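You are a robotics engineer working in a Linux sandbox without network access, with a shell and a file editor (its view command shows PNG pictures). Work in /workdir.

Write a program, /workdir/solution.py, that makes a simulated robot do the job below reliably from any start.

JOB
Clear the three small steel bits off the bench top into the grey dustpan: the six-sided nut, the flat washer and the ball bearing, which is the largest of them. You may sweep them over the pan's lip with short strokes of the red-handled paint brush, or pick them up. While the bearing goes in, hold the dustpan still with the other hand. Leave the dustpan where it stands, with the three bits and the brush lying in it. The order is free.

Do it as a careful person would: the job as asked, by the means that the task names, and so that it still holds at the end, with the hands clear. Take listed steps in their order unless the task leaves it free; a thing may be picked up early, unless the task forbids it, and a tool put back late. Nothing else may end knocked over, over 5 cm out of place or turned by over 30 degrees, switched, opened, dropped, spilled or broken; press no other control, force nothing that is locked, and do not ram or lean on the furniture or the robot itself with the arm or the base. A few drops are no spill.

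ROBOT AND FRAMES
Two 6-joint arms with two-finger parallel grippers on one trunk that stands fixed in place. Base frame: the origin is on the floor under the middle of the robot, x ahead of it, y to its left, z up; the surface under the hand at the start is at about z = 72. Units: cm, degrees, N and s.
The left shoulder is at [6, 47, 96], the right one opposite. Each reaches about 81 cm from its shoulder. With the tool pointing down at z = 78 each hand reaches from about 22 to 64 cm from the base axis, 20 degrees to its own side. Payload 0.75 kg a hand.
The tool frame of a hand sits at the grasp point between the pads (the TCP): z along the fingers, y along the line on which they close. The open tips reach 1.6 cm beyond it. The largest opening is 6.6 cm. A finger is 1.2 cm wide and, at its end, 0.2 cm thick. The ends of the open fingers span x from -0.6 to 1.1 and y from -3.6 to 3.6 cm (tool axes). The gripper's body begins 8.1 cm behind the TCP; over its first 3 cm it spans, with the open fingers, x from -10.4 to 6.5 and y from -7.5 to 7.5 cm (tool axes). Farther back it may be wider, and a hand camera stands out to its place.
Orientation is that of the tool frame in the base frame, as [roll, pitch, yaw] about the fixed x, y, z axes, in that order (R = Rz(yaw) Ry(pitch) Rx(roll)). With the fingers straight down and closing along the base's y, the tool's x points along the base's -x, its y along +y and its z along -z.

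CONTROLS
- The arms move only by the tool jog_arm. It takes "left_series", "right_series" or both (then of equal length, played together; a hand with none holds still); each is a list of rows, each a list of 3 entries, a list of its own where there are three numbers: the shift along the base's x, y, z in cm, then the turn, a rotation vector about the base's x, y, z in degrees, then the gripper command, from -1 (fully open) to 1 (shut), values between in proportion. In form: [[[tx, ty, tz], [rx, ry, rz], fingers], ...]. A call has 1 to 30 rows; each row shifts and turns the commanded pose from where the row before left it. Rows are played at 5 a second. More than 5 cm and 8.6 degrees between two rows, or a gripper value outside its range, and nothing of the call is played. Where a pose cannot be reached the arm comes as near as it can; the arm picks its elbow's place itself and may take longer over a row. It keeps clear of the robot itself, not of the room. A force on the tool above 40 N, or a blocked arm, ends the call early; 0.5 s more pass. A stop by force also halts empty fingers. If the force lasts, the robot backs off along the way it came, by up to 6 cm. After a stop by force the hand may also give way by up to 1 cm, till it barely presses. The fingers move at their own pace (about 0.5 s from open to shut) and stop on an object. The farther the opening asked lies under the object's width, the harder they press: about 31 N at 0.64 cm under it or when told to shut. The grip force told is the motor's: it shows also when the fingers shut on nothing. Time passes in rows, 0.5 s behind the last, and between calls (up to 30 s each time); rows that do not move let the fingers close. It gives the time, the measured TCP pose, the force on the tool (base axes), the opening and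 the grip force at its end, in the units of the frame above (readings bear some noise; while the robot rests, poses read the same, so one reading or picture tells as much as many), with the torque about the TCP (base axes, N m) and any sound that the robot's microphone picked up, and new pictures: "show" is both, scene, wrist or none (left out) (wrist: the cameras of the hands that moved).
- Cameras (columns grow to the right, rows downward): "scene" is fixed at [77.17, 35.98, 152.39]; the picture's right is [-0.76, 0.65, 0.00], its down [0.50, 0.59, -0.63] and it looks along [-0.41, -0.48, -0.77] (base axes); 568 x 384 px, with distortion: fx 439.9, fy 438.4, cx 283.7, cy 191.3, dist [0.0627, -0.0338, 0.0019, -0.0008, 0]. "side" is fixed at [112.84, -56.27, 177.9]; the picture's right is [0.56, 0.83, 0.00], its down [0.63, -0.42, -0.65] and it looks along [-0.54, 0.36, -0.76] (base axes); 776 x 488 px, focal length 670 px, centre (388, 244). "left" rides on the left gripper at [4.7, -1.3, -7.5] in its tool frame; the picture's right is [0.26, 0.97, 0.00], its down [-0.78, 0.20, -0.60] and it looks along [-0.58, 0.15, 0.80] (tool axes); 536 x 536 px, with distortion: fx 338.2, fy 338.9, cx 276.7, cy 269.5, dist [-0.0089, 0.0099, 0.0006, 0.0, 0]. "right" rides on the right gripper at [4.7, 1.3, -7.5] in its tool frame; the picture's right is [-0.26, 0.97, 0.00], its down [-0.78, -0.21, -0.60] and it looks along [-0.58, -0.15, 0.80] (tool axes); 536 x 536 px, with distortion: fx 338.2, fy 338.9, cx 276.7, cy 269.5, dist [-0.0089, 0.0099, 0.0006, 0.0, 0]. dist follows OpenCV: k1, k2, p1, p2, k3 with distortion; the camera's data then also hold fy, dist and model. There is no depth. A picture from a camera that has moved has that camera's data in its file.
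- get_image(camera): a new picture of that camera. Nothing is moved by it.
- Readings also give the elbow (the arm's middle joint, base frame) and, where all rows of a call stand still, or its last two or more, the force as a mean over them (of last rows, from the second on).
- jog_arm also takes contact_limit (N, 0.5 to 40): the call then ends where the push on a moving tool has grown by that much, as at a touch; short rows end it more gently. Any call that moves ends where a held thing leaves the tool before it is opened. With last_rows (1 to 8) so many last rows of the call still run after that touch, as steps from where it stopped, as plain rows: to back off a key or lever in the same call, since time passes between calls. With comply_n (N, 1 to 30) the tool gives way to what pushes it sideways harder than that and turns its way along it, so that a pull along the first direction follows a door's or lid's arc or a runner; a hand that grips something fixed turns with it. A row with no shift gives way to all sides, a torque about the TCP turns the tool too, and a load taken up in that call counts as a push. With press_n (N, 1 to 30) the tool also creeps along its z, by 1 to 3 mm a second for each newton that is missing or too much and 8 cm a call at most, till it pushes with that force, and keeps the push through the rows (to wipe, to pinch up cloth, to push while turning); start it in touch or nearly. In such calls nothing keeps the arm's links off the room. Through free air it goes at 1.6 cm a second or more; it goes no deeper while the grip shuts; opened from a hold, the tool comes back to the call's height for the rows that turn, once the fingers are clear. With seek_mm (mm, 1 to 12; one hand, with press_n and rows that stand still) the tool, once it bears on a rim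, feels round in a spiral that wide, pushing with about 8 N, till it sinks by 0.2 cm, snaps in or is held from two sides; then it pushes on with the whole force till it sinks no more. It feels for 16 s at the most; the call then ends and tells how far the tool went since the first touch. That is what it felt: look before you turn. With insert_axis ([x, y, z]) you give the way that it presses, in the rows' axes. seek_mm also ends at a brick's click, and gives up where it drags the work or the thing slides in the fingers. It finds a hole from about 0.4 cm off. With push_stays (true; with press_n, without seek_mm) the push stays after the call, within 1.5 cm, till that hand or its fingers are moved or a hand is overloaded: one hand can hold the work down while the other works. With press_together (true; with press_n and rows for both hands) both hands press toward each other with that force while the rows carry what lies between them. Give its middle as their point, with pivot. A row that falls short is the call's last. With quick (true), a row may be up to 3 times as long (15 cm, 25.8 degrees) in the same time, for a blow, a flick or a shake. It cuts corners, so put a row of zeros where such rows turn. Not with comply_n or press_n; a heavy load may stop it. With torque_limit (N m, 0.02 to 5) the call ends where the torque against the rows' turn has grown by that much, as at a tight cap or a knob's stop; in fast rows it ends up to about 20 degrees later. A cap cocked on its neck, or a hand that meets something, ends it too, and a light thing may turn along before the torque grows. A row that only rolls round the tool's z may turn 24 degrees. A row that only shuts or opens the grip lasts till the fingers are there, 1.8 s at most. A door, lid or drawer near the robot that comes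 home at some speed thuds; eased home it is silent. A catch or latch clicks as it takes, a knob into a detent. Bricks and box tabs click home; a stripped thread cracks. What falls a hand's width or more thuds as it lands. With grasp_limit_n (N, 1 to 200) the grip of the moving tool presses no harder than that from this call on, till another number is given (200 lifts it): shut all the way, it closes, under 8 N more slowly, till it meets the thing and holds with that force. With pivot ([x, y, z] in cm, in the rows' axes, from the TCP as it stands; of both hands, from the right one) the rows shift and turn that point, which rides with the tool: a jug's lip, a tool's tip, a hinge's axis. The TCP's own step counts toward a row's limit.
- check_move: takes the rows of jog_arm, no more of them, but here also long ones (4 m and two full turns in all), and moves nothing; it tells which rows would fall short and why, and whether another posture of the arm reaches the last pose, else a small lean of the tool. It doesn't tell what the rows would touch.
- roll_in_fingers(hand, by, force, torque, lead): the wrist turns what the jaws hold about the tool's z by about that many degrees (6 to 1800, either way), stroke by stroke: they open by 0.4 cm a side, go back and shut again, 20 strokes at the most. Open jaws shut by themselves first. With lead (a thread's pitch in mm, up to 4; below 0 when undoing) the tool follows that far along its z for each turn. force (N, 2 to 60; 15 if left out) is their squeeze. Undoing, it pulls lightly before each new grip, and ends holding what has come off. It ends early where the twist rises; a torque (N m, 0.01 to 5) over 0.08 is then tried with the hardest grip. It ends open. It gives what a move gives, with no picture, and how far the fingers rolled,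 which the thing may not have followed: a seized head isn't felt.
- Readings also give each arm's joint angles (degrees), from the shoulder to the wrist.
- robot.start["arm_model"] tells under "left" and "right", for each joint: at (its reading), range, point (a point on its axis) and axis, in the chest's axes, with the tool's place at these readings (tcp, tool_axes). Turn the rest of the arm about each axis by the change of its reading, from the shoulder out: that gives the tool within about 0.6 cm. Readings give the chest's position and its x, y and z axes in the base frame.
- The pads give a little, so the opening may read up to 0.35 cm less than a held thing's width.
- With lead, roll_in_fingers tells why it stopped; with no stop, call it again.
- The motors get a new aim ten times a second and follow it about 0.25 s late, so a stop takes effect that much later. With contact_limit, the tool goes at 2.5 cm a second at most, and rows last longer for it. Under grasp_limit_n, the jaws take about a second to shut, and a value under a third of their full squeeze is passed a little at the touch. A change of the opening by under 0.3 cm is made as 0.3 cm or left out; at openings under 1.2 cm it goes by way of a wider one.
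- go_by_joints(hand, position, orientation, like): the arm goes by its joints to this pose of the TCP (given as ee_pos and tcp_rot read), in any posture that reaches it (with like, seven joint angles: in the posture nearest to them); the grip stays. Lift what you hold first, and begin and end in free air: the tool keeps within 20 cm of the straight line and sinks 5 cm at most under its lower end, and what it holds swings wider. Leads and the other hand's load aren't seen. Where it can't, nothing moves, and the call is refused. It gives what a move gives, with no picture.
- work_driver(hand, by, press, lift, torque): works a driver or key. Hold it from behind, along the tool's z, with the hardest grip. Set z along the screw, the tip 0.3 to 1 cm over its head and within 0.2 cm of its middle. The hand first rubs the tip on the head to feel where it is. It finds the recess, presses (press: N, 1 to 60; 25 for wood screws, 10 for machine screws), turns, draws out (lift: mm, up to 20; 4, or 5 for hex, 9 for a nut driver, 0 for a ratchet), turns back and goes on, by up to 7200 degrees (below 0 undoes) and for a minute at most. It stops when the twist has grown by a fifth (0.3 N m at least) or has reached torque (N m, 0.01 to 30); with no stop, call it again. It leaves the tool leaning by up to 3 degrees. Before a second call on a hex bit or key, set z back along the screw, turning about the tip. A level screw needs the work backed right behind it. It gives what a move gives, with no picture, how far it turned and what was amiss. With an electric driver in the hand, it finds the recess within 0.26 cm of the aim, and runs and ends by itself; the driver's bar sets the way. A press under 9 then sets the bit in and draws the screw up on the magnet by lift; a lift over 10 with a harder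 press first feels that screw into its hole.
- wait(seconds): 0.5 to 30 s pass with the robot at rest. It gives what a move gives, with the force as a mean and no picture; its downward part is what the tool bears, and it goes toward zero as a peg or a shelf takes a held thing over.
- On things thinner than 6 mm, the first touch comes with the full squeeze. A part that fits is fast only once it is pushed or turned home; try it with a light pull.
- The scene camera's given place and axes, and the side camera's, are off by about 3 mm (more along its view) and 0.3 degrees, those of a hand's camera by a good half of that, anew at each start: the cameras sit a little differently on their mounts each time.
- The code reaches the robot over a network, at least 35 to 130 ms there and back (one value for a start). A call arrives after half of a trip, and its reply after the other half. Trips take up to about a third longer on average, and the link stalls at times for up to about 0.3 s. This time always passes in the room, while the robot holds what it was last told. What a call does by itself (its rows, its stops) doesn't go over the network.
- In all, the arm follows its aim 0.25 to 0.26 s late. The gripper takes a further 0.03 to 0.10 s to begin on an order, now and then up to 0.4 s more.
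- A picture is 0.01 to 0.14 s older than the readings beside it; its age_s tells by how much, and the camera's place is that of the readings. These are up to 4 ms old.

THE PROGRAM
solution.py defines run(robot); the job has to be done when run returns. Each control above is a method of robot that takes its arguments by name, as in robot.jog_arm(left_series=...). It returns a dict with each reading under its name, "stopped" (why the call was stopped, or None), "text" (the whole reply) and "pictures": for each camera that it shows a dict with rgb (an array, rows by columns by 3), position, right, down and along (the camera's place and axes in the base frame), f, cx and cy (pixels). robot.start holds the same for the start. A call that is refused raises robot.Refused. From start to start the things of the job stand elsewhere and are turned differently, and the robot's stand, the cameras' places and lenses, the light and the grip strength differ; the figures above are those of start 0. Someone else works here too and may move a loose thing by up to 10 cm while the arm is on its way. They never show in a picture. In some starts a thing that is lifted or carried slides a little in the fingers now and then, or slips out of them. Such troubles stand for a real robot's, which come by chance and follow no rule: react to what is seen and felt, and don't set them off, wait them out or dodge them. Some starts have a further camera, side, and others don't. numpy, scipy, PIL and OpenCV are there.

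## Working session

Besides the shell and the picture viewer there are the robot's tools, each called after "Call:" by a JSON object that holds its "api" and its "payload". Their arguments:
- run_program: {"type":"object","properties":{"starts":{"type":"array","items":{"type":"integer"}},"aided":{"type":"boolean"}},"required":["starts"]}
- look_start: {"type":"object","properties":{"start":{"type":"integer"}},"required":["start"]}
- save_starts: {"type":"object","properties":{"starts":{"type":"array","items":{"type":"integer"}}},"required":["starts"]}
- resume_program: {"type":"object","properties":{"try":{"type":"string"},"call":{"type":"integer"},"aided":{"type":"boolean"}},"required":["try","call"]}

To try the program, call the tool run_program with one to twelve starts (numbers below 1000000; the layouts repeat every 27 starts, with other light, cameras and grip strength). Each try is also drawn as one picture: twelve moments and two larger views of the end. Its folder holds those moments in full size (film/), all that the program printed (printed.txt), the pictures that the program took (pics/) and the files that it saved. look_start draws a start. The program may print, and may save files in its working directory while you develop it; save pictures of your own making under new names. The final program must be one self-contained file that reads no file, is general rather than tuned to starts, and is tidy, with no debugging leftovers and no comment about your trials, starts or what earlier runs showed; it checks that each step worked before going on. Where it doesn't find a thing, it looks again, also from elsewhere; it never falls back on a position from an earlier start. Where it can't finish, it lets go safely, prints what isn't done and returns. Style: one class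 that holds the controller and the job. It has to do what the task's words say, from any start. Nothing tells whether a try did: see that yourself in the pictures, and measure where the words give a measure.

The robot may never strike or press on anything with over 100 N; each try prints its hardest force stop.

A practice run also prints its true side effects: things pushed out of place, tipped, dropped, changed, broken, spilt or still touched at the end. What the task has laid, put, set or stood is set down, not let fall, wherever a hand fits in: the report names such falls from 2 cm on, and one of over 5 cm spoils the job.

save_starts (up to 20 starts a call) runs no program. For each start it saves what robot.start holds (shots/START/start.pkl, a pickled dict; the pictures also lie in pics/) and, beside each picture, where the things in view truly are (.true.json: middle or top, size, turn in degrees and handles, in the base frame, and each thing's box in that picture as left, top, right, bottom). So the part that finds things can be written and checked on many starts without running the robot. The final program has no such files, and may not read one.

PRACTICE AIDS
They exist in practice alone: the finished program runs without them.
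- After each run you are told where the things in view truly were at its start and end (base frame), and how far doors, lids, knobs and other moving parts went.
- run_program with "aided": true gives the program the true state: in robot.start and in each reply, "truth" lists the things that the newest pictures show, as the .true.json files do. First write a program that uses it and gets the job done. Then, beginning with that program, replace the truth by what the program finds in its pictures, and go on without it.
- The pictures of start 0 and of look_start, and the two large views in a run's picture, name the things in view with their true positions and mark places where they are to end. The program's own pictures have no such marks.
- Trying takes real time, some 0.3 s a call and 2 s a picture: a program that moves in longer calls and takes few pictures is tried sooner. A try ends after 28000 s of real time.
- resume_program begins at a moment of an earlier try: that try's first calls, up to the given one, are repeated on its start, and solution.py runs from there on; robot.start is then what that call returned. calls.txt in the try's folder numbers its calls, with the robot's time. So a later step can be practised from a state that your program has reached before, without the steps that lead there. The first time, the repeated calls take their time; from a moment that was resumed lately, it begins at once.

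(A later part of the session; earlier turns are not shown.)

```bash
cd /workdir && sed -n 1,340p src/d_job.py
```

```text
# ---------------------------------------------------------------- the job

HOVER = 11.5
PICK_SPARE, PUT_SPARE, HOLD_SPARE = 2.2, 1.2, 3.8

# Where the left hand looks from (x, y, yaw in degrees); the right hand mirrors it.
INWARD = [(32, 30, -85)]
ALL_ROUND = [(36, 36, 40), (44, 30, 0), (42, 14, -10), (34, 10, -60), (36, 14, -130), (36, 34, -150)]

# The match that a thing needs where it is expected, and the match that it needs anywhere else.
LIKELY = {"pan": 0.3, "brush": 0.6, **dict.fromkeys(BITS, 0.45)}
CLEAR = {"pan": 0.38, "brush": 0.8, **dict.fromkeys(BITS, 0.53)}


class Job:
    """Picks the things up one by one and sets them down in the dustpan.

    Everything is measured in the frame of the scene camera. A hand's camera finds its own place in
    that frame from the blotches of the bench top, which tells how far the arm's readings are off.
    A step that doesn't work raises RuntimeError; the hands then let go, and the thing is tried anew.
    """

    def __init__(self, robot):
        self.robot = robot
        self.hands = [self.make_hand(name) for name in ("left", "right")]
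        self.hands[0].other, self.hands[1].other = self.hands[::-1]
        self.fixed = {name: np.zeros(6) for name in robot.start["pictures"] if name not in ("left", "right")}
        self.textures = []
        self.flat = np.zeros(MAP.shape[:2], bool)
        self.pan = self.brush_goal = None
        self.places = dict.fromkeys(THINGS)
        self.misses = {name: [] for name in THINGS}
        self.failed = []

    def make_hand(self, name):
        start = self.robot.start
        hand = SimpleNamespace(
            name=name, shoulder=np.add(start["chest position"], start["arm_model"][name]["point"][1]),
            shift=np.zeros(3), twist=np.zeros(3), sag=np.zeros(6), opening=OPEN, holds=None,
            parked=False, target=None, grasp=None, source=None)
        self.read(hand, start)
        hand.aim = hand.joints
        hand.mount = mount_offset(make_view(start["pictures"][name]), hand.pos, hand.rot)[0]
        return hand

    # ------------------------------------------------------------ moving

    def read(self, hand, reply):
        hand.pos = np.array(reply[hand.name + "_ee_pos"], float)
        hand.rot = Rotation.from_euler("xyz", reply[hand.name + "_tcp_rot"], degrees=True).as_matrix()
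        hand.joints = joints_for(hand.shoulder, hand.pos, hand.rot)
        hand.width, hand.push = reply[hand.name + "_width"], reply[hand.name + "_wrist_force"][2]

    def waist(self, hand, pos):
        way = pos - hand.shoulder
        return turn(2, np.arctan2(way[..., 1], way[..., 0]))

    def skew(self, hand, pos):
        """The turn from the tool as it is read to the true one; it goes round with the waist."""
        return self.waist(hand, pos) @ matrix(hand.twist) @ inverse(self.waist(hand, pos))

    def pose_at(self, hand, joints):
        """The true pose of the tool at the joint angles."""
        pos, rot = chain(hand.shoulder, joints)[2:]
        return pos + hand.shift, self.skew(hand, pos) @ rot

    def pose(self, hand):
        return self.pose_at(hand, hand.joints)

    def joints_to(self, hand, pos, rot):
        """The joint angles that are read when the tool is truly at the pose."""
        return joints_for(hand.shoulder, pos - hand.shift, inverse(self.skew(hand, pos - hand.shift)) @ rot)

    def jog(self, hand, aims):
        """Plays the aims, given as joint angles, and checks that the arm got through with what it holds."""
        pos, rot = chain(hand.shoulder, np.array([hand.aim, *aims]))[2:]
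        rows = []
        for shift, spin in zip(np.diff(pos, axis=0), np.degrees(rotvec(rot[1:] @ inverse(rot[:-1])))):
            count = int(max(length(shift) / 4.9, length(spin) / 8.4)) + 1
            rows += [[list(shift / count), list(spin / count), 1 - 2 * hand.opening / OPEN]] * count
        for first in range(0, len(rows), 30):
            reply = self.robot.jog_arm(**{hand.name + "_series": rows[first:first + 30]})
            for each in self.hands:
                self.read(each, reply)
            hand.aim = aims[-1]
            if reply["stopped"] or "out of reach" in reply["text"]:
                hand.aim = hand.joints
                raise RuntimeError(f"the {hand.name} hand's move ended early ({reply['stopped'] or 'out of reach'})")
        if hand.holds in THINGS and not self.feels(hand):
            raise RuntimeError(f"the {hand.holds} slipped out of the fingers")

    def feels(self, hand):
        """Whether the fingers stand as far apart as they should on what they hold."""
        least = 0.1 if hand.holds == "pan" else hand.grasp.width - 0.75
        return least < hand.width < hand.grasp.width + 0.45

    def follow(self, hand, path):
        """Moves along joint angles. Each joint is aimed beyond its goal by what it sags and sticks."""
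        start, at, lag = hand.joints, hand.joints, hand.joints - hand.aim
        way, aims = np.zeros(6), []
        for joints in path:
            moves = np.abs(joints - at) > np.where(way, 0, JOINT_FINE)
            way = np.where(moves, np.sign(joints - at), way)
            at = np.where(moves, joints, at)
            aims.append(np.clip(at - np.where(way, hand.sag - way * JOINT_PLAY, lag), JOINT_LOW, JOINT_HIGH))
        hand.parked = False
        self.jog(hand, aims + aims[-1:])
        lag = hand.joints - hand.aim
        moved = (np.abs(hand.joints - start) > np.radians(0.05)) & (way != 0)
        hand.sag = np.where(moved, lag + way * JOINT_PLAY, np.clip(hand.sag, lag - JOINT_PLAY, lag + JOINT_PLAY))

    def line(self, hand, start, end, step):
        """Joint angles along the straight way between two poses."""
        spin = rotvec(end[1] @ start[1].T)
        count = int(max(length(end[0] - start[0]) / step, length(spin) / 0.1)) + 1
        shares = np.arange(1, count + 1)[:, None] / count
        return self.joints_to(hand, start[0] + shares * (end[0] - start[0]), matrix(shares * spin) @ start[1])

    def arc(self, hand, start, end, step):
        """Joint angles that change evenly between two postures."""
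        pos, rot = chain(hand.shoulder, np.linspace(start, end, 9))[2:]
        way, spin = length(np.diff(pos, axis=0)).max(), length(rotvec(rot[1:] @ inverse(rot[:-1]))).max()
        return np.linspace(start, end, int(8 * max(way / step, spin / 0.035 / step)) + 2)[1:]

    def glide(self, hand, pos, rot, within=0.2):
        """Goes straight to a pose and corrects till it is there."""
        for _ in range(4):
            self.follow(hand, self.line(hand, self.pose(hand), (pos, rot), 1.6))
            now = self.pose(hand)
            miss = max(length(now[0] - pos), 8 * length(rotvec(now[1] @ rot.T)))
            if miss < within:
                break
        if miss > within + 1:
            raise RuntimeError(f"the {hand.name} hand doesn't get to its place")

    def travel(self, hand, pos, rot, heights=(HOVER,), load=np.zeros((0, 3))):
        """Goes over a pose, at the lowest of the heights at which the hand and its load pass everything."""
        now, obstacles = self.pose(hand), self.obstacles(hand, hand.holds)
        balls = np.vstack([gripper_balls(max(hand.width, hand.opening)), np.c_[load, np.zeros(len(load))]])
        clear = (now[0] + now[1] @ TIP)[2] - BENCH
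        for height in heights:
            lift = max(min(height, HOVER) - clear, 0)
            top = raised(*now, lift), now[1]
            way = self.arc(hand, self.joints_to(hand, *top), self.joints_to(hand, raised(pos, rot, height), rot),
                           2.2 if hand.holds else 3.6)
            between = np.linspace(way[0], way[-1], 40)
            if gaps(*self.pose_at(hand, between), balls, obstacles).min() > 1.4:
                break
        if lift > 0.7:
            self.glide(hand, *top, within=0.6)
        self.follow(hand, way)
        return height

    def touch(self, hand, pos, rot, ease=0.3):
        """Steps down to a pose till the hand rests on something, and eases off. Gives its height above the pose."""
        self.glide(hand, pos + 1.6 * UP, rot)
        self.follow(hand, self.line(hand, self.pose(hand), (pos + 0.9 * UP, rot), 0.4))
        down = self.joints_to(hand, pos - 0.5 * UP, rot) - self.joints_to(hand, pos + 0.5 * UP, rot)
        heights, pushes = [], []
        for _ in range(24):
            heights.append(self.pose(hand)[0][2] - pos[2])
            pushes.append(hand.push)
            if len(heights) > 2 and heights[-3] - heights[-1] < 0.16 and pushes[-1] > max(pushes[-3], 2) + 2.5:
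                self.jog(hand, [hand.aim - ease * down])
                return heights[-1]
            self.jog(hand, [hand.aim + 0.2 * down])
        raise RuntimeError(f"the {hand.name} hand feels nothing under it")

    def fingers(self, hand, opening):
        hand.opening = min(opening, OPEN)
        self.jog(hand, [hand.aim])

    def rise(self, hand, height=HOVER):
        pos, rot = self.pose(hand)
        missing = BENCH + height - (pos + rot @ TIP)[2]
        if missing > 0.5:
            self.glide(hand, raised(pos, rot, missing), rot, within=1.0)

    def park(self, hand):
        if not hand.parked:
            self.travel(hand, np.array([33, 0.8 * hand.shoulder[1], BENCH]), DOWN, (25,))
            hand.parked = True

    # ------------------------------------------------------------ seeing

    def arm_balls(self, hand):
        (pos, rot), balls = self.pose(hand), gripper_balls(hand.width)
        elbow, wrist = chain(hand.shoulder, hand.joints)[:2]
        links = np.vstack([np.linspace(hand.shoulder, elbow, 8), np.linspace(elbow, wrist, 8)])
        return np.vstack([np.c_[pos + balls[:, :3] @ rot.T, balls[:, 3]], np.c_[links, np.full(len(links), 4.0)]])

    def known(self):
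        """The bench's texture as the mean of all views so far, and the cells where it is known."""
        level = 1 if self.pan is None else ~self.by_pan(MAP)
        texture, good = (sum(entry[i] for entry in self.textures) * level for i in (0, 1))
        return texture / np.maximum(good, 1), np.minimum(good, 1)

    def learn_bench(self, view):
        """Adds a view to the bench's texture. Where views from two places agree, the top is bare and flat."""
        texture, good = bench_texture(view)
        for other, other_good, place in self.textures:
            if length(place - view.pos) > 20:
                self.flat |= (blur(texture * other, 6) > 0.25) & (good * other_good > 0)
        self.textures.append((texture, good, view.pos))

    def picture(self, camera):
        return self.robot.get_image(camera=camera)["pictures"][camera]

    def look_fixed(self, camera, picture=None):
        view = make_view(picture or self.picture(camera))
        for hand in self.hands:
            hide_balls(view, self.arm_balls(hand))
        about = MAP.mean((0, 1))
        if camera != "scene" and not self.fixed[camera].any():
            error = register(view, about, self.known(), self.fixed[camera])
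            self.fixed[camera] = self.fixed[camera] if error is None else error
        return shifted(view, about, self.fixed[camera])

    def look(self, hand, picture=None):
        """A view of the hand's camera. From a high and empty hand it also tells how far the readings are off."""
        view = make_view(picture or self.picture(hand.name))
        view.pos += hand.rot @ hand.mount
        hide_fingers(view, hand.pos, hand.rot, hand.width)
        hide_balls(view, self.arm_balls(hand.other))
        error = np.r_[hand.shift, self.waist(hand, hand.pos) @ hand.twist]
        found = register(view, hand.pos, self.known(), error) if hand.pos[2] > BENCH + 9 and not hand.holds else None
        if found is not None:
            error = found
            hand.shift, hand.twist = error[:3].copy(), error[3:] @ self.waist(hand, hand.pos)
        return shifted(view, hand.pos, error)

    def survey(self, pictures=None):
        """Views of all cameras, the scene camera's first."""
        views = []
        for camera in sorted(self.fixed):
            views.append(self.look_fixed(camera, pictures and pictures[camera]))
            self.learn_bench(views[-1])
        for hand in self.hands:
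            views.append(self.look(hand, pictures and pictures[hand.name]))
            self.learn_bench(views[-1])
        return views

    def tour(self, stops):
        """Views of the bench from close by, each hand over its own half."""
        views = []
        for hand in self.hands:
            side = np.sign(hand.shoulder[1])
            for x, y, yaw in stops:
                self.travel(hand, np.array([x, side * y, BENCH]), turn(2, side * np.radians(yaw)) @ DOWN, (22,))
                views.append(self.look(hand))
                self.learn_bench(views[-1])
            self.park(hand)
        return views

    def look_round(self, views=()):
        """Takes the hands out of the way and looks for everything, from more places if something is missing."""
        for hand in self.hands:
            self.park(hand)
        views = [*views, *self.survey(), *self.tour(INWARD)]
        if not self.search(views, guess=False):
            self.search(views + self.tour(ALL_ROUND), guess=True)

    def search(self, views, guess):
        """Takes the places at which things show clearly, or guesses the unknown ones. Tells if all are known."""
        self.follow_pan(views, LIKELY["pan"])
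        if self.pan is None:
            return False
        places = self.ground(np.arange(16, 78, 0.1), np.arange(-50, 62, 0.1))
        found = {**find_bits([without_teeth(view, self.pan) for view in views], places), "brush": find_brush(views)}
        for name, fits in found.items():
            for pose, match in fits:
                reached = min(length(pose[:2] - hand.shoulder[:2]) for hand in self.hands) < 76
                fresh = all(length(pose[:2] - miss[:2]) > 1.5 for miss in self.misses[name][-3:])
                if reached and (match > CLEAR[name] or guess and fresh and self.places[name] is None):
                    self.places[name] = pose
                    break
        return all(place is not None for place in self.places.values())

    def follow_pan(self, views, least):
        """Takes the dustpan's pose from the views if it matches that well. What lies in it has gone along."""
        pose, match = (None, 0) if self.pan is None else fit_pan(views, self.pan)
        if match < CLEAR["pan"]:
            pose, match = max((pose, match), find_pan(views), key=lambda fit: fit[1])
        if match > least:
            for name in filter(self.lies_in_pan, THINGS):
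                self.places[name] = carried(self.places[name], self.pan, pose)
            if self.brush_goal is not None:
                self.brush_goal = carried(self.brush_goal, self.pan, pose)
            self.pan = pose

    def check_pan(self, view):
        """Makes sure, with a hand's view and the fixed cameras, that the dustpan stands about where it stood."""
        before = to_base(self.pan, PAN_EDGES[0])
        self.follow_pan([view, *map(self.look_fixed, self.fixed)], CLEAR["pan"])
        if length(to_base(self.pan, PAN_EDGES[0]) - before).max() > 2:
            raise RuntimeError("the dustpan has been moved")

    def spot(self, name, view, near, radius):
        """The thing's pose in a close view, within a radius of where it should be; None if it isn't there."""
        if name == "brush":
            starts = [near] + [pose for pose, _ in (find_brush([view]) if radius > 5 else [])]
            fits = sorted((fit_brush([view], pose, self.level(pose)) for pose in starts), key=lambda fit: -fit[1])
        else:
            steps = np.arange(-radius - 3, radius + 3, 0.06)
            found = find_bits([without_teeth(view, self.pan)], self.ground(near[0] + steps, near[1] + steps))
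            fits = found[name]
            if self.level(near) > 0:
                # On the dustpan's floor their shadows make the bits look alike.
                fits = fits + [fit for kind in BITS for fit in found[kind] if length(fit[0][:2] - near[:2]) < 1.5]
        for pose, match in fits:
            off = length(pose[:2] - near[:2])
            # Steel stands out less against the dustpan's grey floor than against the bench.
            if off < radius and match > (LIKELY if off < 2 else CLEAR)[name] - 0.17 * (self.level(pose) > 0):
                return pose
        return None

    # ------------------------------------------------------------ planning

    def in_pan_axes(self, poses, points=((0, 0, 0),)):
        return to_thing(self.pan, to_base(poses, points))

    def level(self, places):
        """The height above the bench of what things at the places lie on."""
        x, y, _ = np.moveaxis(to_thing(self.pan, places), -1, 0)
        return np.interp(x, (PAN_FLOOR_END, PAN_LIP), (PAN_FLOOR, 0)) * (x > PAN_BACK) * (np.abs(y) < PAN_SIDE)

    def by_pan(self, places):
        """Which places the dustpan covers, with a rim round it."""
        x, y, _ = np.moveaxis(to_thing(self.pan, places), -1, 0)
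        return (x > HANDLE_X[0] - 3) & (x < PAN_LIP + 2) & (np.abs(y) < np.where(x > PAN_BACK - 1, PAN_SIDE + 1, 5))

    def ground(self, xs, ys):
        """A grid of places on the bench or on the dustpan's floor."""
        places = grid(xs, ys, [BENCH]).reshape(len(xs), len(ys), 3)
        return places + self.level(places)[..., None] * UP

    def lies_in_pan(self, name):
        front = PAN_LIP - 1 if name == "brush" else PAN_FLOOR_END
```

```bash
cd /workdir && sed -n 341,700p src/d_job.py
```

```text
        return self.places[name] is not None and pan_margin(self.in_pan_axes(self.places[name], hull(name)), front) > -0.6

    def obstacles(self, hand, but):
        """All that a hand has to keep clear of, but for the thing that it is after."""
        points = [ROBOT_FRONT] if self.pan is None else [ROBOT_FRONT, to_base(self.pan, hull("pan"))]
        points += [to_base(pose, hull(name)) for name, pose in self.places.items() if name != but and pose is not None]
        if hand.other.holds:
            ways = np.delete(grid(*[(-1, 0, 1)] * 3), 13, 0)
            points += [ball[:3] + (ball[3] + 2) * ways / length(ways)[:, None] for ball in self.arm_balls(hand.other)]
        return cKDTree(np.vstack(points))

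    def tool_poses(self, name, poses, grasps):
        """The tool's poses in the base frame for a thing at poses (n, 3) and grasps (g): (n, g) of them."""
        level = np.zeros(len(poses)) if name == "pan" else self.level(poses)
        pos = to_base(poses, grasps.pos.reshape(-1, 3)) + np.outer(level, UP)[:, None]
        return pos, turn(2, poses[:, 2:]) @ grasps.rot

    def tool_pose(self, name, pose, grasp):
        return tuple(part[0, 0] for part in self.tool_poses(name, pose[None], grasp))

    def rate(self, hand, name, poses, grasps, spare):
        """What it costs to have a thing at each of the poses in each of the grasps, opened by spare."""
        pos, rot = self.tool_poses(name, poses, grasps)
        cost = posture_cost(self.joints_to(hand, pos, rot))
        for owner, (tried_pos, tried_rot) in self.failed:
            if owner is hand:
                cost += 5 * np.exp(-(length(pos - tried_pos) / 4) ** 2 - ((rot - tried_rot) ** 2).sum((-1, -2)) / 0.4)
        fits = cost < 30
        openings = np.broadcast_to(np.minimum(grasps.width + spare, OPEN), cost.shape)[fits]
        cost[fits] += crowding(gaps(pos[fits], rot[fits], gripper_balls(openings), self.obstacles(hand, name)))
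        return np.where(fits, cost, np.inf)

    def pick_poses(self, name):
        """The poses in which a thing can be taken where it lies: a bit from any side."""
        pose = self.places[name]
        return pose[None] if name == "brush" else grid(pose[:1], pose[1:2], np.radians(np.arange(0, 360, 10)))

    def pan_poses(self, hand, name):
        """Poses for a thing on the dustpan's floor, and their costs."""
        if name == "brush":
            local = grid(np.arange(-1, 8.5), np.arange(-3, 3.5), np.radians(np.arange(0, 360, 7.5)))
        else:
            local = grid(np.arange(-1.5, 11, 1.2), np.arange(-9.6, 10, 1.2), np.radians(np.arange(0, 360, 20)))
        poses = to_base(self.pan, local * [1, 1, 0]) * [1, 1, 0] + np.outer(local[:, 2] + self.pan[2], UP)
        points = self.in_pan_axes(poses, hull(name))
        over = points[..., 0].max(1) - (PAN_FLOOR_END + 0.5 if name == "brush" else PAN_FLOOR_END - 2)
        cost = np.where((pan_margin(points, PAN_LIP - 2) > 0.7) & (over < 1.6), 2 * np.maximum(over, 0) ** 2, np.inf)
        bits = [self.places[bit][:2] for bit in BITS if self.places[bit] is not None]
        if name == "brush" and bits:
            # The brush leaves free the corner that is nearest for the hand beside the bits.
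            shoulder = min((each.shoulder[:2] for each in self.hands), key=lambda at: length(at - np.mean(bits, 0)))
            corners = grid((PAN_BACK, PAN_FLOOR_END), (-PAN_SIDE, PAN_SIDE), (0,))
            corner = corners[length(to_base(self.pan, corners)[:, :2] - shoulder).argmin()]
            cost += np.maximum(13 - length(points - corner).min(1), 0) ** 2 / 2
        if name != "brush" and self.brush_goal is not None and not self.lies_in_pan("brush"):
            gap = cKDTree(to_base(self.brush_goal, hull("brush"))[:, :2]).query(poses[:, :2])[0] - BITS[name][0]
            cost += np.clip(2.5 - gap, 0, 2) ** 2 * 4
        return self.uncrowded(hand, name, poses, cost)

    def bench_poses(self, hand, name):
        """Poses on the bare bench between the hands, where one hand can leave a thing for the other."""
        poses = grid(np.arange(26, 56, 2), np.arange(-20, 21, 2), np.radians(np.arange(0, 360, 20)))
        points = to_base(poses, hull(name))
        cells = np.round((points[..., :2] - MAP[0, 0, :2]) / CELL).astype(int)
        flat = cv2.morphologyEx(self.flat.astype(np.uint8), cv2.MORPH_CLOSE, np.ones((41, 41)))
        bare = cv2.erode(flat, np.ones((25, 25)))[cells[..., 0], cells[..., 1]].all(1)
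        return self.uncrowded(hand, name, poses, np.where(bare & ~self.by_pan(points).any(1), 0, np.inf))

    def uncrowded(self, hand, name, poses, cost):
        poses, cost = poses[cost < 25], cost[cost < 25]
        gap = self.obstacles(hand, name).query(to_base(poses, hull(name)), distance_upper_bound=3)[0].min(1)
        cost = cost + np.where(gap > 0.7, crowding(gap + 0.2), np.inf)
        return poses[cost < 25], cost[cost < 25]

    def rate_holds(self, hand, *stops):
        """The grasps on the dustpan and their costs, for each way of the other hand, given by arrays of its stops."""
        grasps = grasps_for("pan")
        cost = self.rate(hand, "pan", self.pan[None], grasps, HOLD_SPARE) + grasps.cost
        pos, rot = self.tool_poses("pan", self.pan[None], grasps)
        for places in stops:
            apart = length(places[..., None, :2] - (pos + rot @ [-2, 0, -10])[..., :2])
            cost = cost + (np.maximum(24 - apart, 0) / 2.5) ** 2
        return grasps, cost

    def plan(self, name):
        """The hand and grasp for a thing, and the poses to put it down in: in the pan, or else on the way there."""
        grasps, poses = grasps_for(name), self.pick_poses(name)
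        hands = [hand for hand in self.hands if not hand.holds]
        picks = [self.rate(hand, name, poses, grasps, PICK_SPARE) + grasps.cost for hand in hands]
        plans, puts = [], []

        def offer(hand, pick, goals, put, extra):
            total = pick.min(0) + put.min(0, initial=np.inf)
            best = total.argmin()
            if np.isfinite(total[best]):
                plans.append(SimpleNamespace(
                    cost=total[best] + extra, direct=not extra, hand=hand, grasp=one_of(grasps, best),
                    yaw=poses[pick[:, best].argmin(), 2], goals=goals, goal=goals[0][put[:, best].argmin()]))

        for hand, pick in zip(hands, picks):
            goals, cost = self.pan_poses(hand, name)
            if name == "bearing" and not hand.other.holds:
                cost = cost + self.rate_holds(hand.other, self.places[name], goals)[1].min(1)
            puts.append(self.rate(hand, name, goals, grasps, PUT_SPARE) + cost[:, None])
            offer(hand, pick, (goals, cost), puts[-1], 0)
        if all(plan.cost > 22 for plan in plans):
            goals, cost = self.bench_poses(hands[0], name)
            stops = [self.rate(hand, name, goals, grasps, PICK_SPARE) for hand in hands]
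            onward = [(stop + grasps.cost + put.min(0, initial=np.inf)).min(1) for stop, put in zip(stops, puts)]
            if name == "bearing":
                onward = [way + self.rate_holds(hand.other, goals)[1].min(1) / 2 for hand, way in zip(hands, onward)]
            onward = cost + np.min(onward, 0)
            for hand, pick, stop in zip(hands, picks, stops):
                offer(hand, pick, (goals, onward), stop + onward[:, None], 10)
        if not plans:
            raise RuntimeError(f"no hand can take the {name} to the dustpan")
        return min(plans, key=lambda plan: plan.cost)

    def price(self, name):
        try:
            return np.inf if self.places[name] is None else self.plan(name).cost
        except RuntimeError:
            return np.inf

    def order(self):
        """Keeps a place in the pan for the brush. It goes in before the bearing if it's more in the way outside."""
        lying = self.places["brush"]
        for _ in range(2):
            if not self.lies_in_pan("brush") and np.isfinite(self.price("brush")):
                self.places["brush"] = self.brush_goal = self.plan("brush").goal
        after = self.price("bearing")
        self.places["brush"] = lying
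        return THINGS if self.price("bearing") <= after + 3 else (THINGS[1], THINGS[0], *THINGS[2:])

    def pick_place(self, name, plan):
        place = self.places[name]
        return place if name == "brush" else np.r_[place[:2], plan.yaw]

    def pick_pose(self, name, plan):
        return self.tool_pose(name, self.pick_place(name, plan), plan.grasp)

    def choose_goal(self, name, plan):
        """The best of the plan's poses for the thing as it is held, with little turning of the wrist."""
        hand, (poses, cost) = plan.hand, plan.goals
        roll = self.joints_to(hand, *self.tool_poses(name, poses, plan.grasp))[:, 0, 5]
        cost = cost + self.rate(hand, name, poses, plan.grasp, PUT_SPARE)[:, 0] + 0.5 * np.abs(roll - hand.joints[5])
        if not np.isfinite(cost).any():
            raise RuntimeError(f"there is no room to put the {name} down")
        return poses[cost.argmin()]

    # ------------------------------------------------------------ the steps

    def sight(self, name):
        """Brings a hand over a thing and sees it there. Gives the plan, or None if the thing lies in the pan."""
        for _ in range(4):
            plan = self.plan(name)
            if name == "bearing" and plan.direct and not plan.hand.other.holds:
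                self.hold_pan(plan.hand.other, plan.goal)
                plan = self.plan(name)
            hand, before = plan.hand, self.places[name]
            if not hand.other.holds:
                self.park(hand.other)
            hand.target, hand.opening = self.pick_pose(name, plan), min(plan.grasp.width + PICK_SPARE, OPEN)
            self.travel(hand, *hand.target)
            self.places[name] = self.spot(name, self.look(hand), before, 13)
            if self.places[name] is None:
                self.misses[name].append(before)
                raise RuntimeError(f"the {name} isn't where it was seen")
            if self.lies_in_pan(name):
                return None
            pos, rot = self.pick_pose(name, plan)
            near = length(pos - hand.target[0]) < 2.5 and length(rotvec(rot @ hand.target[1].T)) < 0.3
            if near and np.isfinite(self.rate(hand, name, self.pick_place(name, plan)[None], plan.grasp, PICK_SPARE)):
                return plan
        raise RuntimeError(f"the {name} doesn't stay in its place")

    def aim_at(self, name, plan):
        """Looks at a thing from close by, and gives the grasp's pose where it lies now."""
        pose = self.spot(name, self.look(plan.hand), self.places[name], 2)
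        if pose is None:
            raise RuntimeError(f"the {name} isn't under the hand any more")
        self.places[name] = pose
        return self.pick_pose(name, plan)

    def pick(self, name, plan):
        hand = plan.hand
        pos, rot = hand.target = self.pick_pose(name, plan)
        self.glide(hand, raised(pos, rot, 8), rot, within=1.0)
        self.glide(hand, pos + 2.8 * UP, rot, within=0.3)
        pos, rot = self.aim_at(name, plan)
        for _ in range(3):
            hand.shift[2] -= self.touch(hand, pos, rot)
            pos, rot = self.aim_at(name, plan)
            along, across, _ = (pos - self.pose(hand)[0]) @ rot
            if abs(along) < (0.8 if name == "brush" else 0.22) and abs(across) < 0.6:
                break
            self.rise(hand, 1.8)
        else:
            raise RuntimeError(f"the fingers don't get round the {name}")
        hand.source = self.pick_place(name, plan)
        plan.grasp.pos = np.r_[to_thing(hand.source, self.pose(hand)[0])[0], plan.grasp.pos[1:]]
        self.grip(hand, name, plan.grasp)

    def grip(self, hand, name, grasp):
        self.fingers(hand, 0)
        hand.holds, hand.grasp = name, grasp
        if not self.feels(hand):
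            hand.holds = None
            raise RuntimeError(f"the fingers missed the {name}")

    def set_down(self, hand, goal):
        """Carries what the hand holds to a pose, lets go of it at the touch and looks at it.

        The way is as low as it can be with room for the thing to tip in the fingers.
        """
        name, grasp = hand.holds, hand.grasp
        pos, rot = hand.target = self.tool_pose(name, goal, grasp)
        load = ((hull(name) - grasp.pos) @ grasp.rot - TIP) @ turn(1, [-0.5, 0, 0.5]) + TIP
        self.travel(hand, pos, rot, np.arange(3, 17), load.reshape(-1, 3))
        if self.level(goal) > 0:
            before = self.pan
            self.check_pan(self.look(hand))
            goal = carried(goal, before, self.pan)
            pos, rot = self.tool_pose(name, goal, grasp)
        self.glide(hand, pos + 3 * UP, rot, within=0.4)
        self.touch(hand, pos, rot)
        hand.holds, self.places[name] = None, goal
        self.fingers(hand, grasp.width + PUT_SPARE)
        self.rise(hand)
        view = self.look(hand)
        self.check_pan(view)
        seen = self.spot(name, view, goal, 6)
        if seen is None:
            raise RuntimeError(f"the {name} doesn't show where it was set down")
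        self.places[name] = seen

    def hold_pan(self, hand, goal):
        """Grips the dustpan, or presses on its floor, out of the way of the hand that takes the bearing to the goal."""
        self.park(hand.other)
        grasps, cost = self.rate_holds(hand, self.places["bearing"], goal)
        grasp = one_of(grasps, cost.argmin())
        hand.target, hand.opening = self.tool_pose("pan", self.pan, grasp), grasp.width + HOLD_SPARE
        self.travel(hand, *hand.target)
        view = self.look(hand)
        self.check_pan(view)
        pose, match = fit_pan([view], self.pan)
        pos, rot = self.tool_pose("pan", pose if match > LIKELY["pan"] else self.pan, grasp)
        self.glide(hand, raised(pos, rot, 3.5), rot, within=0.4)
        if (pos + rot @ TIP)[2] < BENCH + 1:
            pos = pos + (self.touch(hand, pos, rot, ease=0) + 0.5) * UP
        if grasp.width:
            self.glide(hand, pos, rot)
            self.grip(hand, "pan", grasp)
        hand.holds = "pan"

    def let_go(self, hand):
        """Puts back what the hand holds, opens it and lifts it clear. Looks where a thing that slipped has got to."""
        if hand.holds in THINGS and self.feels(hand):
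            self.set_down(hand, hand.source)
        name, hand.holds = hand.holds, None
        pos, rot = self.pose(hand)
        if name in THINGS:
            self.places[name] = None
        if hand.opening == 0:
            self.fingers(hand, hand.width + 2.4)
        self.rise(hand)
        if name in THINGS:
            self.places[name] = self.spot(name, self.look(hand), (pos + rot @ TIP) * [1, 1, 0], 13)

    def put_away(self, name):
        if self.places[name] is None:
            self.look_round()
        if self.places[name] is None:
            raise RuntimeError(f"the {name} isn't in sight")
        plan = None if self.lies_in_pan(name) else self.sight(name)
        if plan is not None:
            self.pick(name, plan)
            self.set_down(plan.hand, self.choose_goal(name, plan))

    def attempt(self, step, *arguments):
        """Runs a step and tells whether it worked."""
        try:
            step(*arguments)
        except (RuntimeError, self.robot.Refused) as setback:
            print(f"Setback: {setback}.")
            return False
        return True

    def clear(self, name):
        """Tries till the thing lies in the dustpan, in another way after each setback."""
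        for _ in range(6):
            if self.lies_in_pan(name):
                return
            worked = self.attempt(self.put_away, name)
            if not worked:
                self.failed += [(hand, hand.target) for hand in self.hands if hand.target and not hand.parked]
            for hand in sorted(self.hands, key=lambda hand: hand.holds == "pan"):
                self.attempt(self.let_go, hand)
            if not worked and self.lies_in_pan(name):
                self.attempt(self.look_round)

    def run(self):
        self.attempt(self.look_round, self.survey(self.robot.start["pictures"]))
        if self.pan is None:
            print("Nothing is done: the dustpan isn't in sight.")
            return
        for _ in range(2):
            for name in self.order():
                self.clear(name)
            self.attempt(self.look_round)
            missing = [name for name in THINGS if not self.lies_in_pan(name)]
            if not missing:
                print("The bits and the brush lie in the dustpan.")
                return
        print("Not in the dustpan: " + ", ".join(missing) + ".")


def run(robot):
    Job(robot).run()
```

```bash
cd /workdir && cat src/z_dev.py build.sh sub.py lg.sh summ.py t_plan.py t_rand.py; ls runs
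```

```text
# ================================================================ development only
import pickle as _pickle, traceback as _tb
np.set_printoptions(precision=2, suppress=True, linewidth=220)
_LOG = open("log.txt", "w")
_N = {"bearing": "spare bearing", "washer": "washer", "nut": "nut", "brush": "paint brush"}
_T = {}
_NOSIDE = False
_VIEWS = []
_DEPTH = [0]
def _log(*a):
    print("  " * _DEPTH[0] + " ".join(str(x) for x in a), file=_LOG, flush=True)
class _Spy:
    def __init__(self, robot):
        self._r = robot; self.start = robot.start; self.Refused = robot.Refused; self.calls = 0; self.t = 0; self.last = None; self.pics = 0
        self._truth(robot.start)
        if _NOSIDE: self.start = {**robot.start, "pictures": {k: v for k, v in robot.start["pictures"].items() if k != "side"}}
    def _truth(self, r):
        for t in r.get("truth") or []:
            _T[t["name"]] = t
    def __getattr__(self, name):
        def call(**k):
            r = getattr(self._r, name)(**k); self.calls += 1; self._truth(r)
            if "time_s" in r: self.t = r["time_s"]; self.last = r
            if name == "get_image": self.pics += 1
            if name == "jog_arm" and (r["stopped"] or "reach" in r["text"]): _log("TEXT", r["stopped"], "|", r["text"][:300].replace("\n", " / "))
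            return r
        return call
def _wrap(name, note):
    inner = getattr(Job, name)
    def outer(self, *a, **k):
        big = name in ("put_away", "sight", "pick", "set_down", "hold_pan", "touch", "search", "let_go", "park", "tour")
        if big and name not in ("let_go", "park"): _log(">", name, a[0] if a and isinstance(a[0], str) else "", f"[call {self.robot.calls} t={self.robot.t}]")
        _DEPTH[0] += big
        try:
            out = inner(self, *a, **k)
        except RuntimeError as e:
            if big: _log("!", name, e)
            raise
        finally:
            _DEPTH[0] -= big
        text = note and note(self, out, *a, **k)
        if text: _log(name, text)
        return out
    setattr(Job, name, outer)
def _deg(p): return None if p is None else np.r_[p[:2], np.degrees(wrap(p[2]))]
def _tru(n):
    t = _T.get(_N.get(n, n)); return t and (t["centre"], t["yaw"], t["tilt"])
def _n_follow(self, out, hand, path):
    goal = self.pose_at(hand, path[-1]); now = self.pose(hand)
    return f"{hand.name[0]} n{len(path)} at {now[0]} miss {now[0]-goal[0]} {np.degrees(length(rotvec(now[1]@goal[1].T))):.1f} sag {np.degrees(hand.sag)} F{self.robot.last[hand.name+'_wrist_force']} w{hand.width}"
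def _n_look(self, out, hand, picture=None):
    _VIEWS.append(dict(kind=hand.name, rgb=out.rgb.astype(np.uint8), seen=out.seen > 0.5, pos=out.pos, axes=out.axes, focal=out.focal, centre=out.centre, dist=out.dist, pose=self.pose(hand), pan=self.pan, places=dict(self.places), truth=dict(_T)))
    return f"#{len(_VIEWS)-1} {hand.name[0]} z{hand.pos[2]:.1f} {_REG[0]} shift {hand.shift} twist {np.degrees(hand.twist)}"
_REG = ["-"]
_register = register
def register(*a):
    out = _register(*a); _REG[0] = "REGFAIL" if out is None else "reg"; return out
_look = Job.look
def _look2(self, *a):
    _REG[0] = "-"; return _look(self, *a)
Job.look = _look2
_find_bits, _fit_brush, _fit_pan = find_bits, fit_brush, fit_pan
def find_bits(views, places):
    out = _find_bits(views, places)
    _log("bits", " ".join(n + ":" + ",".join(f"{p[0]:.1f}/{p[1]:.1f}={m:.2f}" for p, m in f[:3]) for n, f in out.items())); return out
def fit_brush(views, pose, level):
    out = _fit_brush(views, pose, level)
    if out[1] > 0.4: _log("fit_brush", _deg(np.array(pose)), "->", _deg(out[0]), f"{out[1]:.2f} level {level:.1f}")
    return out
def fit_pan(views, pose):
    out = _fit_pan(views, pose); _log("fit_pan", _deg(np.array(pose)), "->", _deg(out[0]), f"{out[1]:.2f}")
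    if _BEST[0] and out[1] > _BEST[0][1]: _BEST[0] = out
    return out
_JOGS = []
def _n_jog(self, out, hand, aims):
    r = self.robot.last
    _JOGS.append(dict(hand=hand.name, aims=np.array(aims), q=hand.joints, F=r[hand.name + "_wrist_force"], T=r[hand.name + "_wrist_torque"], holds=hand.holds, t=r["time_s"], raw=r[hand.name + "_joint angles"]))
    if _tb.extract_stack()[-4].name == "outer" and _tb.extract_stack()[-3].name == "touch": return f"   {self.pose(hand)[0]} push {hand.push} w{hand.width}"
_wrap("jog", _n_jog)
_wrap("follow", _n_follow)
_wrap("look", _n_look)
_wrap("fingers", lambda s, o, h, w: f"{h.name[0]} {w:.1f} -> {h.width} at {s.pose(h)[0]} F{s.robot.last[h.name+'_wrist_force']} {s.robot.last[h.name+'_gripper_force']}")
_wrap("plan", lambda s, o, n: f"{n} {o.hand.name} cost {o.cost:.1f} direct {o.direct} tilt {np.degrees(np.arcsin(o.grasp.rot[2,0])):.0f} w{o.grasp.width} yaw {np.degrees(o.yaw):.0f} goal {s.in_pan_axes(o.goal)[0,:2]}")
_wrap("spot", lambda s, o, n, v, near, r: f"{n} near {_deg(near)} -> {_deg(o)} truth {_tru(n)}")
_follow_pan = Job.follow_pan
_BEST = [None]
def _follow2(self, views, least):
    was = self.pan; _BEST[0] = (None, 0); _follow_pan(self, views, least)
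    _log(f"locate_pan {_deg(_BEST[0][0])} {_BEST[0][1]:.2f} was {_deg(was)} truth {_tru('dustpan')}")
Job.follow_pan = _follow2
_wrap("touch", lambda s, o, *a, **k: f"height {o:.2f}")
_wrap("travel", lambda s, o, *a, **k: f"height {o}")
_wrap("search", lambda s, o, v, guess: f"pan {_deg(s.pan)} {_tru('dustpan')} " + " ".join(f"{n[:2]} {_deg(p)}" for n, p in s.places.items()))
_wrap("choose_goal", lambda s, o, n, p: f"{_deg(o)} in pan {s.in_pan_axes(o)[0,:2]}")
for _n in ("put_away", "sight", "pick", "set_down", "hold_pan", "let_go", "park", "tour"): _wrap(_n, None)
_wrap("grip", lambda s, o, h, n, g: f"{n} {g.pos} tilt {np.degrees(np.arccos(-g.rot[2,2])):.0f} w {h.width}")
def run(robot):
    spy = _Spy(robot)
    try:
        Job(spy).run()
    except Exception:
        print(_tb.format_exc()[-1200:]); _log(_tb.format_exc())
    print("calls", spy.calls, "pictures", spy.pics, "t", spy.t)
    _pickle.dump(_JOGS, open("jogs.pkl", "wb"))
    _pickle.dump(_VIEWS, open("views.pkl", "wb"))
#!/bin/sh
cd /workdir
cat src/a_head.py src/b_vision.py src/c_arm.py src/d_job.py > solution.py
[ "$1" = dev ] && cat src/z_dev.py >> solution.py
[ "$2" = noside ] && sed -i 's/^_NOSIDE = False/_NOSIDE = True/' solution.py
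python3 -m py_compile solution.py && wc -l solution.py
def sub(path, old, new):
    s=open(path).read()
    assert s.count(old)==1, (path, s.count(old), old)
    open(path,'w').write(s.replace(old,new))
def between(path, start, end, new):
    s=open(path).read()
    a=s.index(start);b=s.index(end,a) if end else len(s)
    open(path,'w').write(s[:a]+new+s[b:])
A,B,C,D,Z=('src/'+f for f in ('a_head.py','b_vision.py','c_arm.py','d_job.py','z_dev.py'))
#!/bin/sh
# brief log: lg.sh run [grep-v pattern]
grep -v "follow \|jog \|fit_pan\|fit_brush\|travel " runs/$1/log.txt | sed 's/ \+/ /2g; s/twist.*//' | cut -c1-${2:-170}
"""Brief figures for the runs that match a glob."""
import sys,glob,re,pickle,numpy as np
np.set_printoptions(precision=1,suppress=True)
N={'bearing':'spare bearing','washer':'washer','nut':'nut','brush':'paint brush'}
for r in sorted(glob.glob('runs/'+sys.argv[1]+'*'),key=lambda r:int(r.split('start')[1])):
    V=pickle.load(open(r+'/views.pkl','rb'));L=open(r+'/log.txt').read()
    P=[v['truth']['dustpan'] for v in V if 'dustpan' in v['truth']]
    d=max(np.hypot(*np.subtract(p['centre'][:2],P[0]['centre'][:2])) for p in P) if P else -1
    a=max(abs((p['yaw']-P[0]['yaw']+180)%360-180) for p in P) if P else -1
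    hold=re.findall(r'grip pan (\[.*?\]) tilt (\d+) w ([\d.]+)',L)
    pm=[float(x) for x in re.findall(r'locate_pan \[.*?\] ([\d.]+)',L)]
    print(r[5:],f'L{int(r.split("start")[1])%27} pan {d:.1f}cm {a:.0f}deg hold',[re.sub(' +',' ',h[0])+h[2] for h in hold],f'panmatch {min(pm):.2f}-{max(pm):.2f}','regfail',L.count('REGFAIL'),'/',L.count(' reg '),'tours',L.count('> tour'),'touch',np.array([float(x) for x in re.findall(r'touch height (\S+)',L)]).round(1).__abs__().max())
import sys,time
exec(''.join(open('src/'+f).read() for f in ('a_head.py','b_vision.py','c_arm.py','d_job.py')))
from lib0 import load,truth
np.set_printoptions(precision=1,suppress=True,linewidth=200)
N={'bearing':'spare bearing','washer':'washer','nut':'nut','brush':'paint brush'}
def tp(t): return np.array([*t['centre'][:2],np.radians(t['yaw'])])
def tilt(r): return int(round(np.degrees(np.arcsin(r[2,0]))))
def setup(s,vision=False):
    st=load(s);T=truth(s);J=Job(SimpleNamespace(start=st))
    if vision: J.survey(st['pictures'])
    for h in J.hands: h.shift=np.zeros(3);h.twist=np.zeros(3)
    J.pan=tp(T['dustpan'])
    for n in N: J.places[n]=tp(T[N[n]])
    return J
def sim(J):
    o=''
    J.brush_goal=None
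    for n in J.order():
        for k in range(3):
            try:
                p=J.plan(n)
                if n=='bearing' and p.direct:
                    h=p.hand.other;G,c=J.rate_holds(h,J.places[n],p.goal);G=one_of(G,c.argmin());pos,rot=G.pos,G.rot;h.joints=J.joints_to(h,to_base(J.pan,pos[None])[0],turn(2,J.pan[2])@rot);h.holds='pan';h.width=2
                    o+=f' hold{pos[:2]}t{tilt(rot)}a{np.degrees(h.joints[1]):.0f}'
                    p=J.plan(n)
                p.hand.joints=J.joints_to(p.hand,*J.pick_pose(n,p));a=np.degrees(p.hand.joints[1])
                g=J.choose_goal(n,p);J.places[n]=g;b=np.degrees(J.joints_to(p.hand,*J.tool_pose(n,g,p.grasp))[1])
                loc=J.in_pan_axes(g)[0,:2] if p.direct else g[:2]
                o+=f" |{n[:2]} {p.hand.name[0]} c{p.cost:.0f} t{tilt(p.grasp.rot)}{'F' if p.grasp.width>4 else ''} a{a:.0f},{b:.0f} {loc}{'' if p.direct else 'RELAY'}"+(f'{np.degrees(wrap(g[2]-J.pan[2])):.0f}' if n=='brush' else '')
                for h in J.hands:h.holds=None
                if p.direct:break
            except RuntimeError as e:
                o+=' |FAIL '+str(e)
                for h in J.hands:h.holds=None
                break
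    return o
if __name__=='__main__':
    for s in (eval(sys.argv[1])):
        t0=time.time();J=setup(s,True);print(s,sim(J),f'{time.time()-t0:.0f}s',flush=True)
from t_plan import *
import copy
rng=np.random.default_rng(int(sys.argv[2]))
for s in eval(sys.argv[1]):
    J0=setup(s,True);pan0=J0.pan.copy();pl0={k:v.copy() for k,v in J0.places.items()}
    for k in range(int(sys.argv[3])):
        J=J0
        while True:
            sh=rng.uniform(-4,4,2)*[0.5,1] if k else np.zeros(2)
            J.pan=pan0+np.r_[sh+rng.uniform(-2.5,2.5,2),np.radians(rng.uniform(-15,15))]*(k>0)
            for n in N: J.places[n]=pl0[n]+np.r_[sh+rng.uniform(-2.5,2.5,2),np.radians(rng.uniform(-15,15))]*(k>0)
            ok=all(J.obstacles(J.hands[0],n).query(to_base(J.places[n],hull(n)))[0].min()>1.5 and J.level(J.places[n][None])[0]==0 and J.places[n][0]>22 for n in N)
            if ok or k==0:break
        head=f'{s}.{k} pan{np.r_[J.pan[:2],np.degrees(J.pan[2])]}'
        o=sim(J)
        import re
        cs=[int(x) for x in re.findall(r' c(\d+) ',o)]
        flag='FAIL' if 'FAIL' in o else 'high' if max(cs)>=30 else 'ok'
        print(flag,head,o,flush=True)
003_start4
004_start2
005_start15
006_start15
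007_start0
007_start19
007_start8
008_start40
008_start43
008_start45
008_start46
008_start60
008_start62
009_start40
009_start43
009_start54
009_start55
009_start56
009_start57
009_start58
009_start60
010_start113
010_start118
010_start124
010_start126
010_start131
010_start134
011_start118
011_start119
011_start120
011_start124
011_start126
011_start130
```

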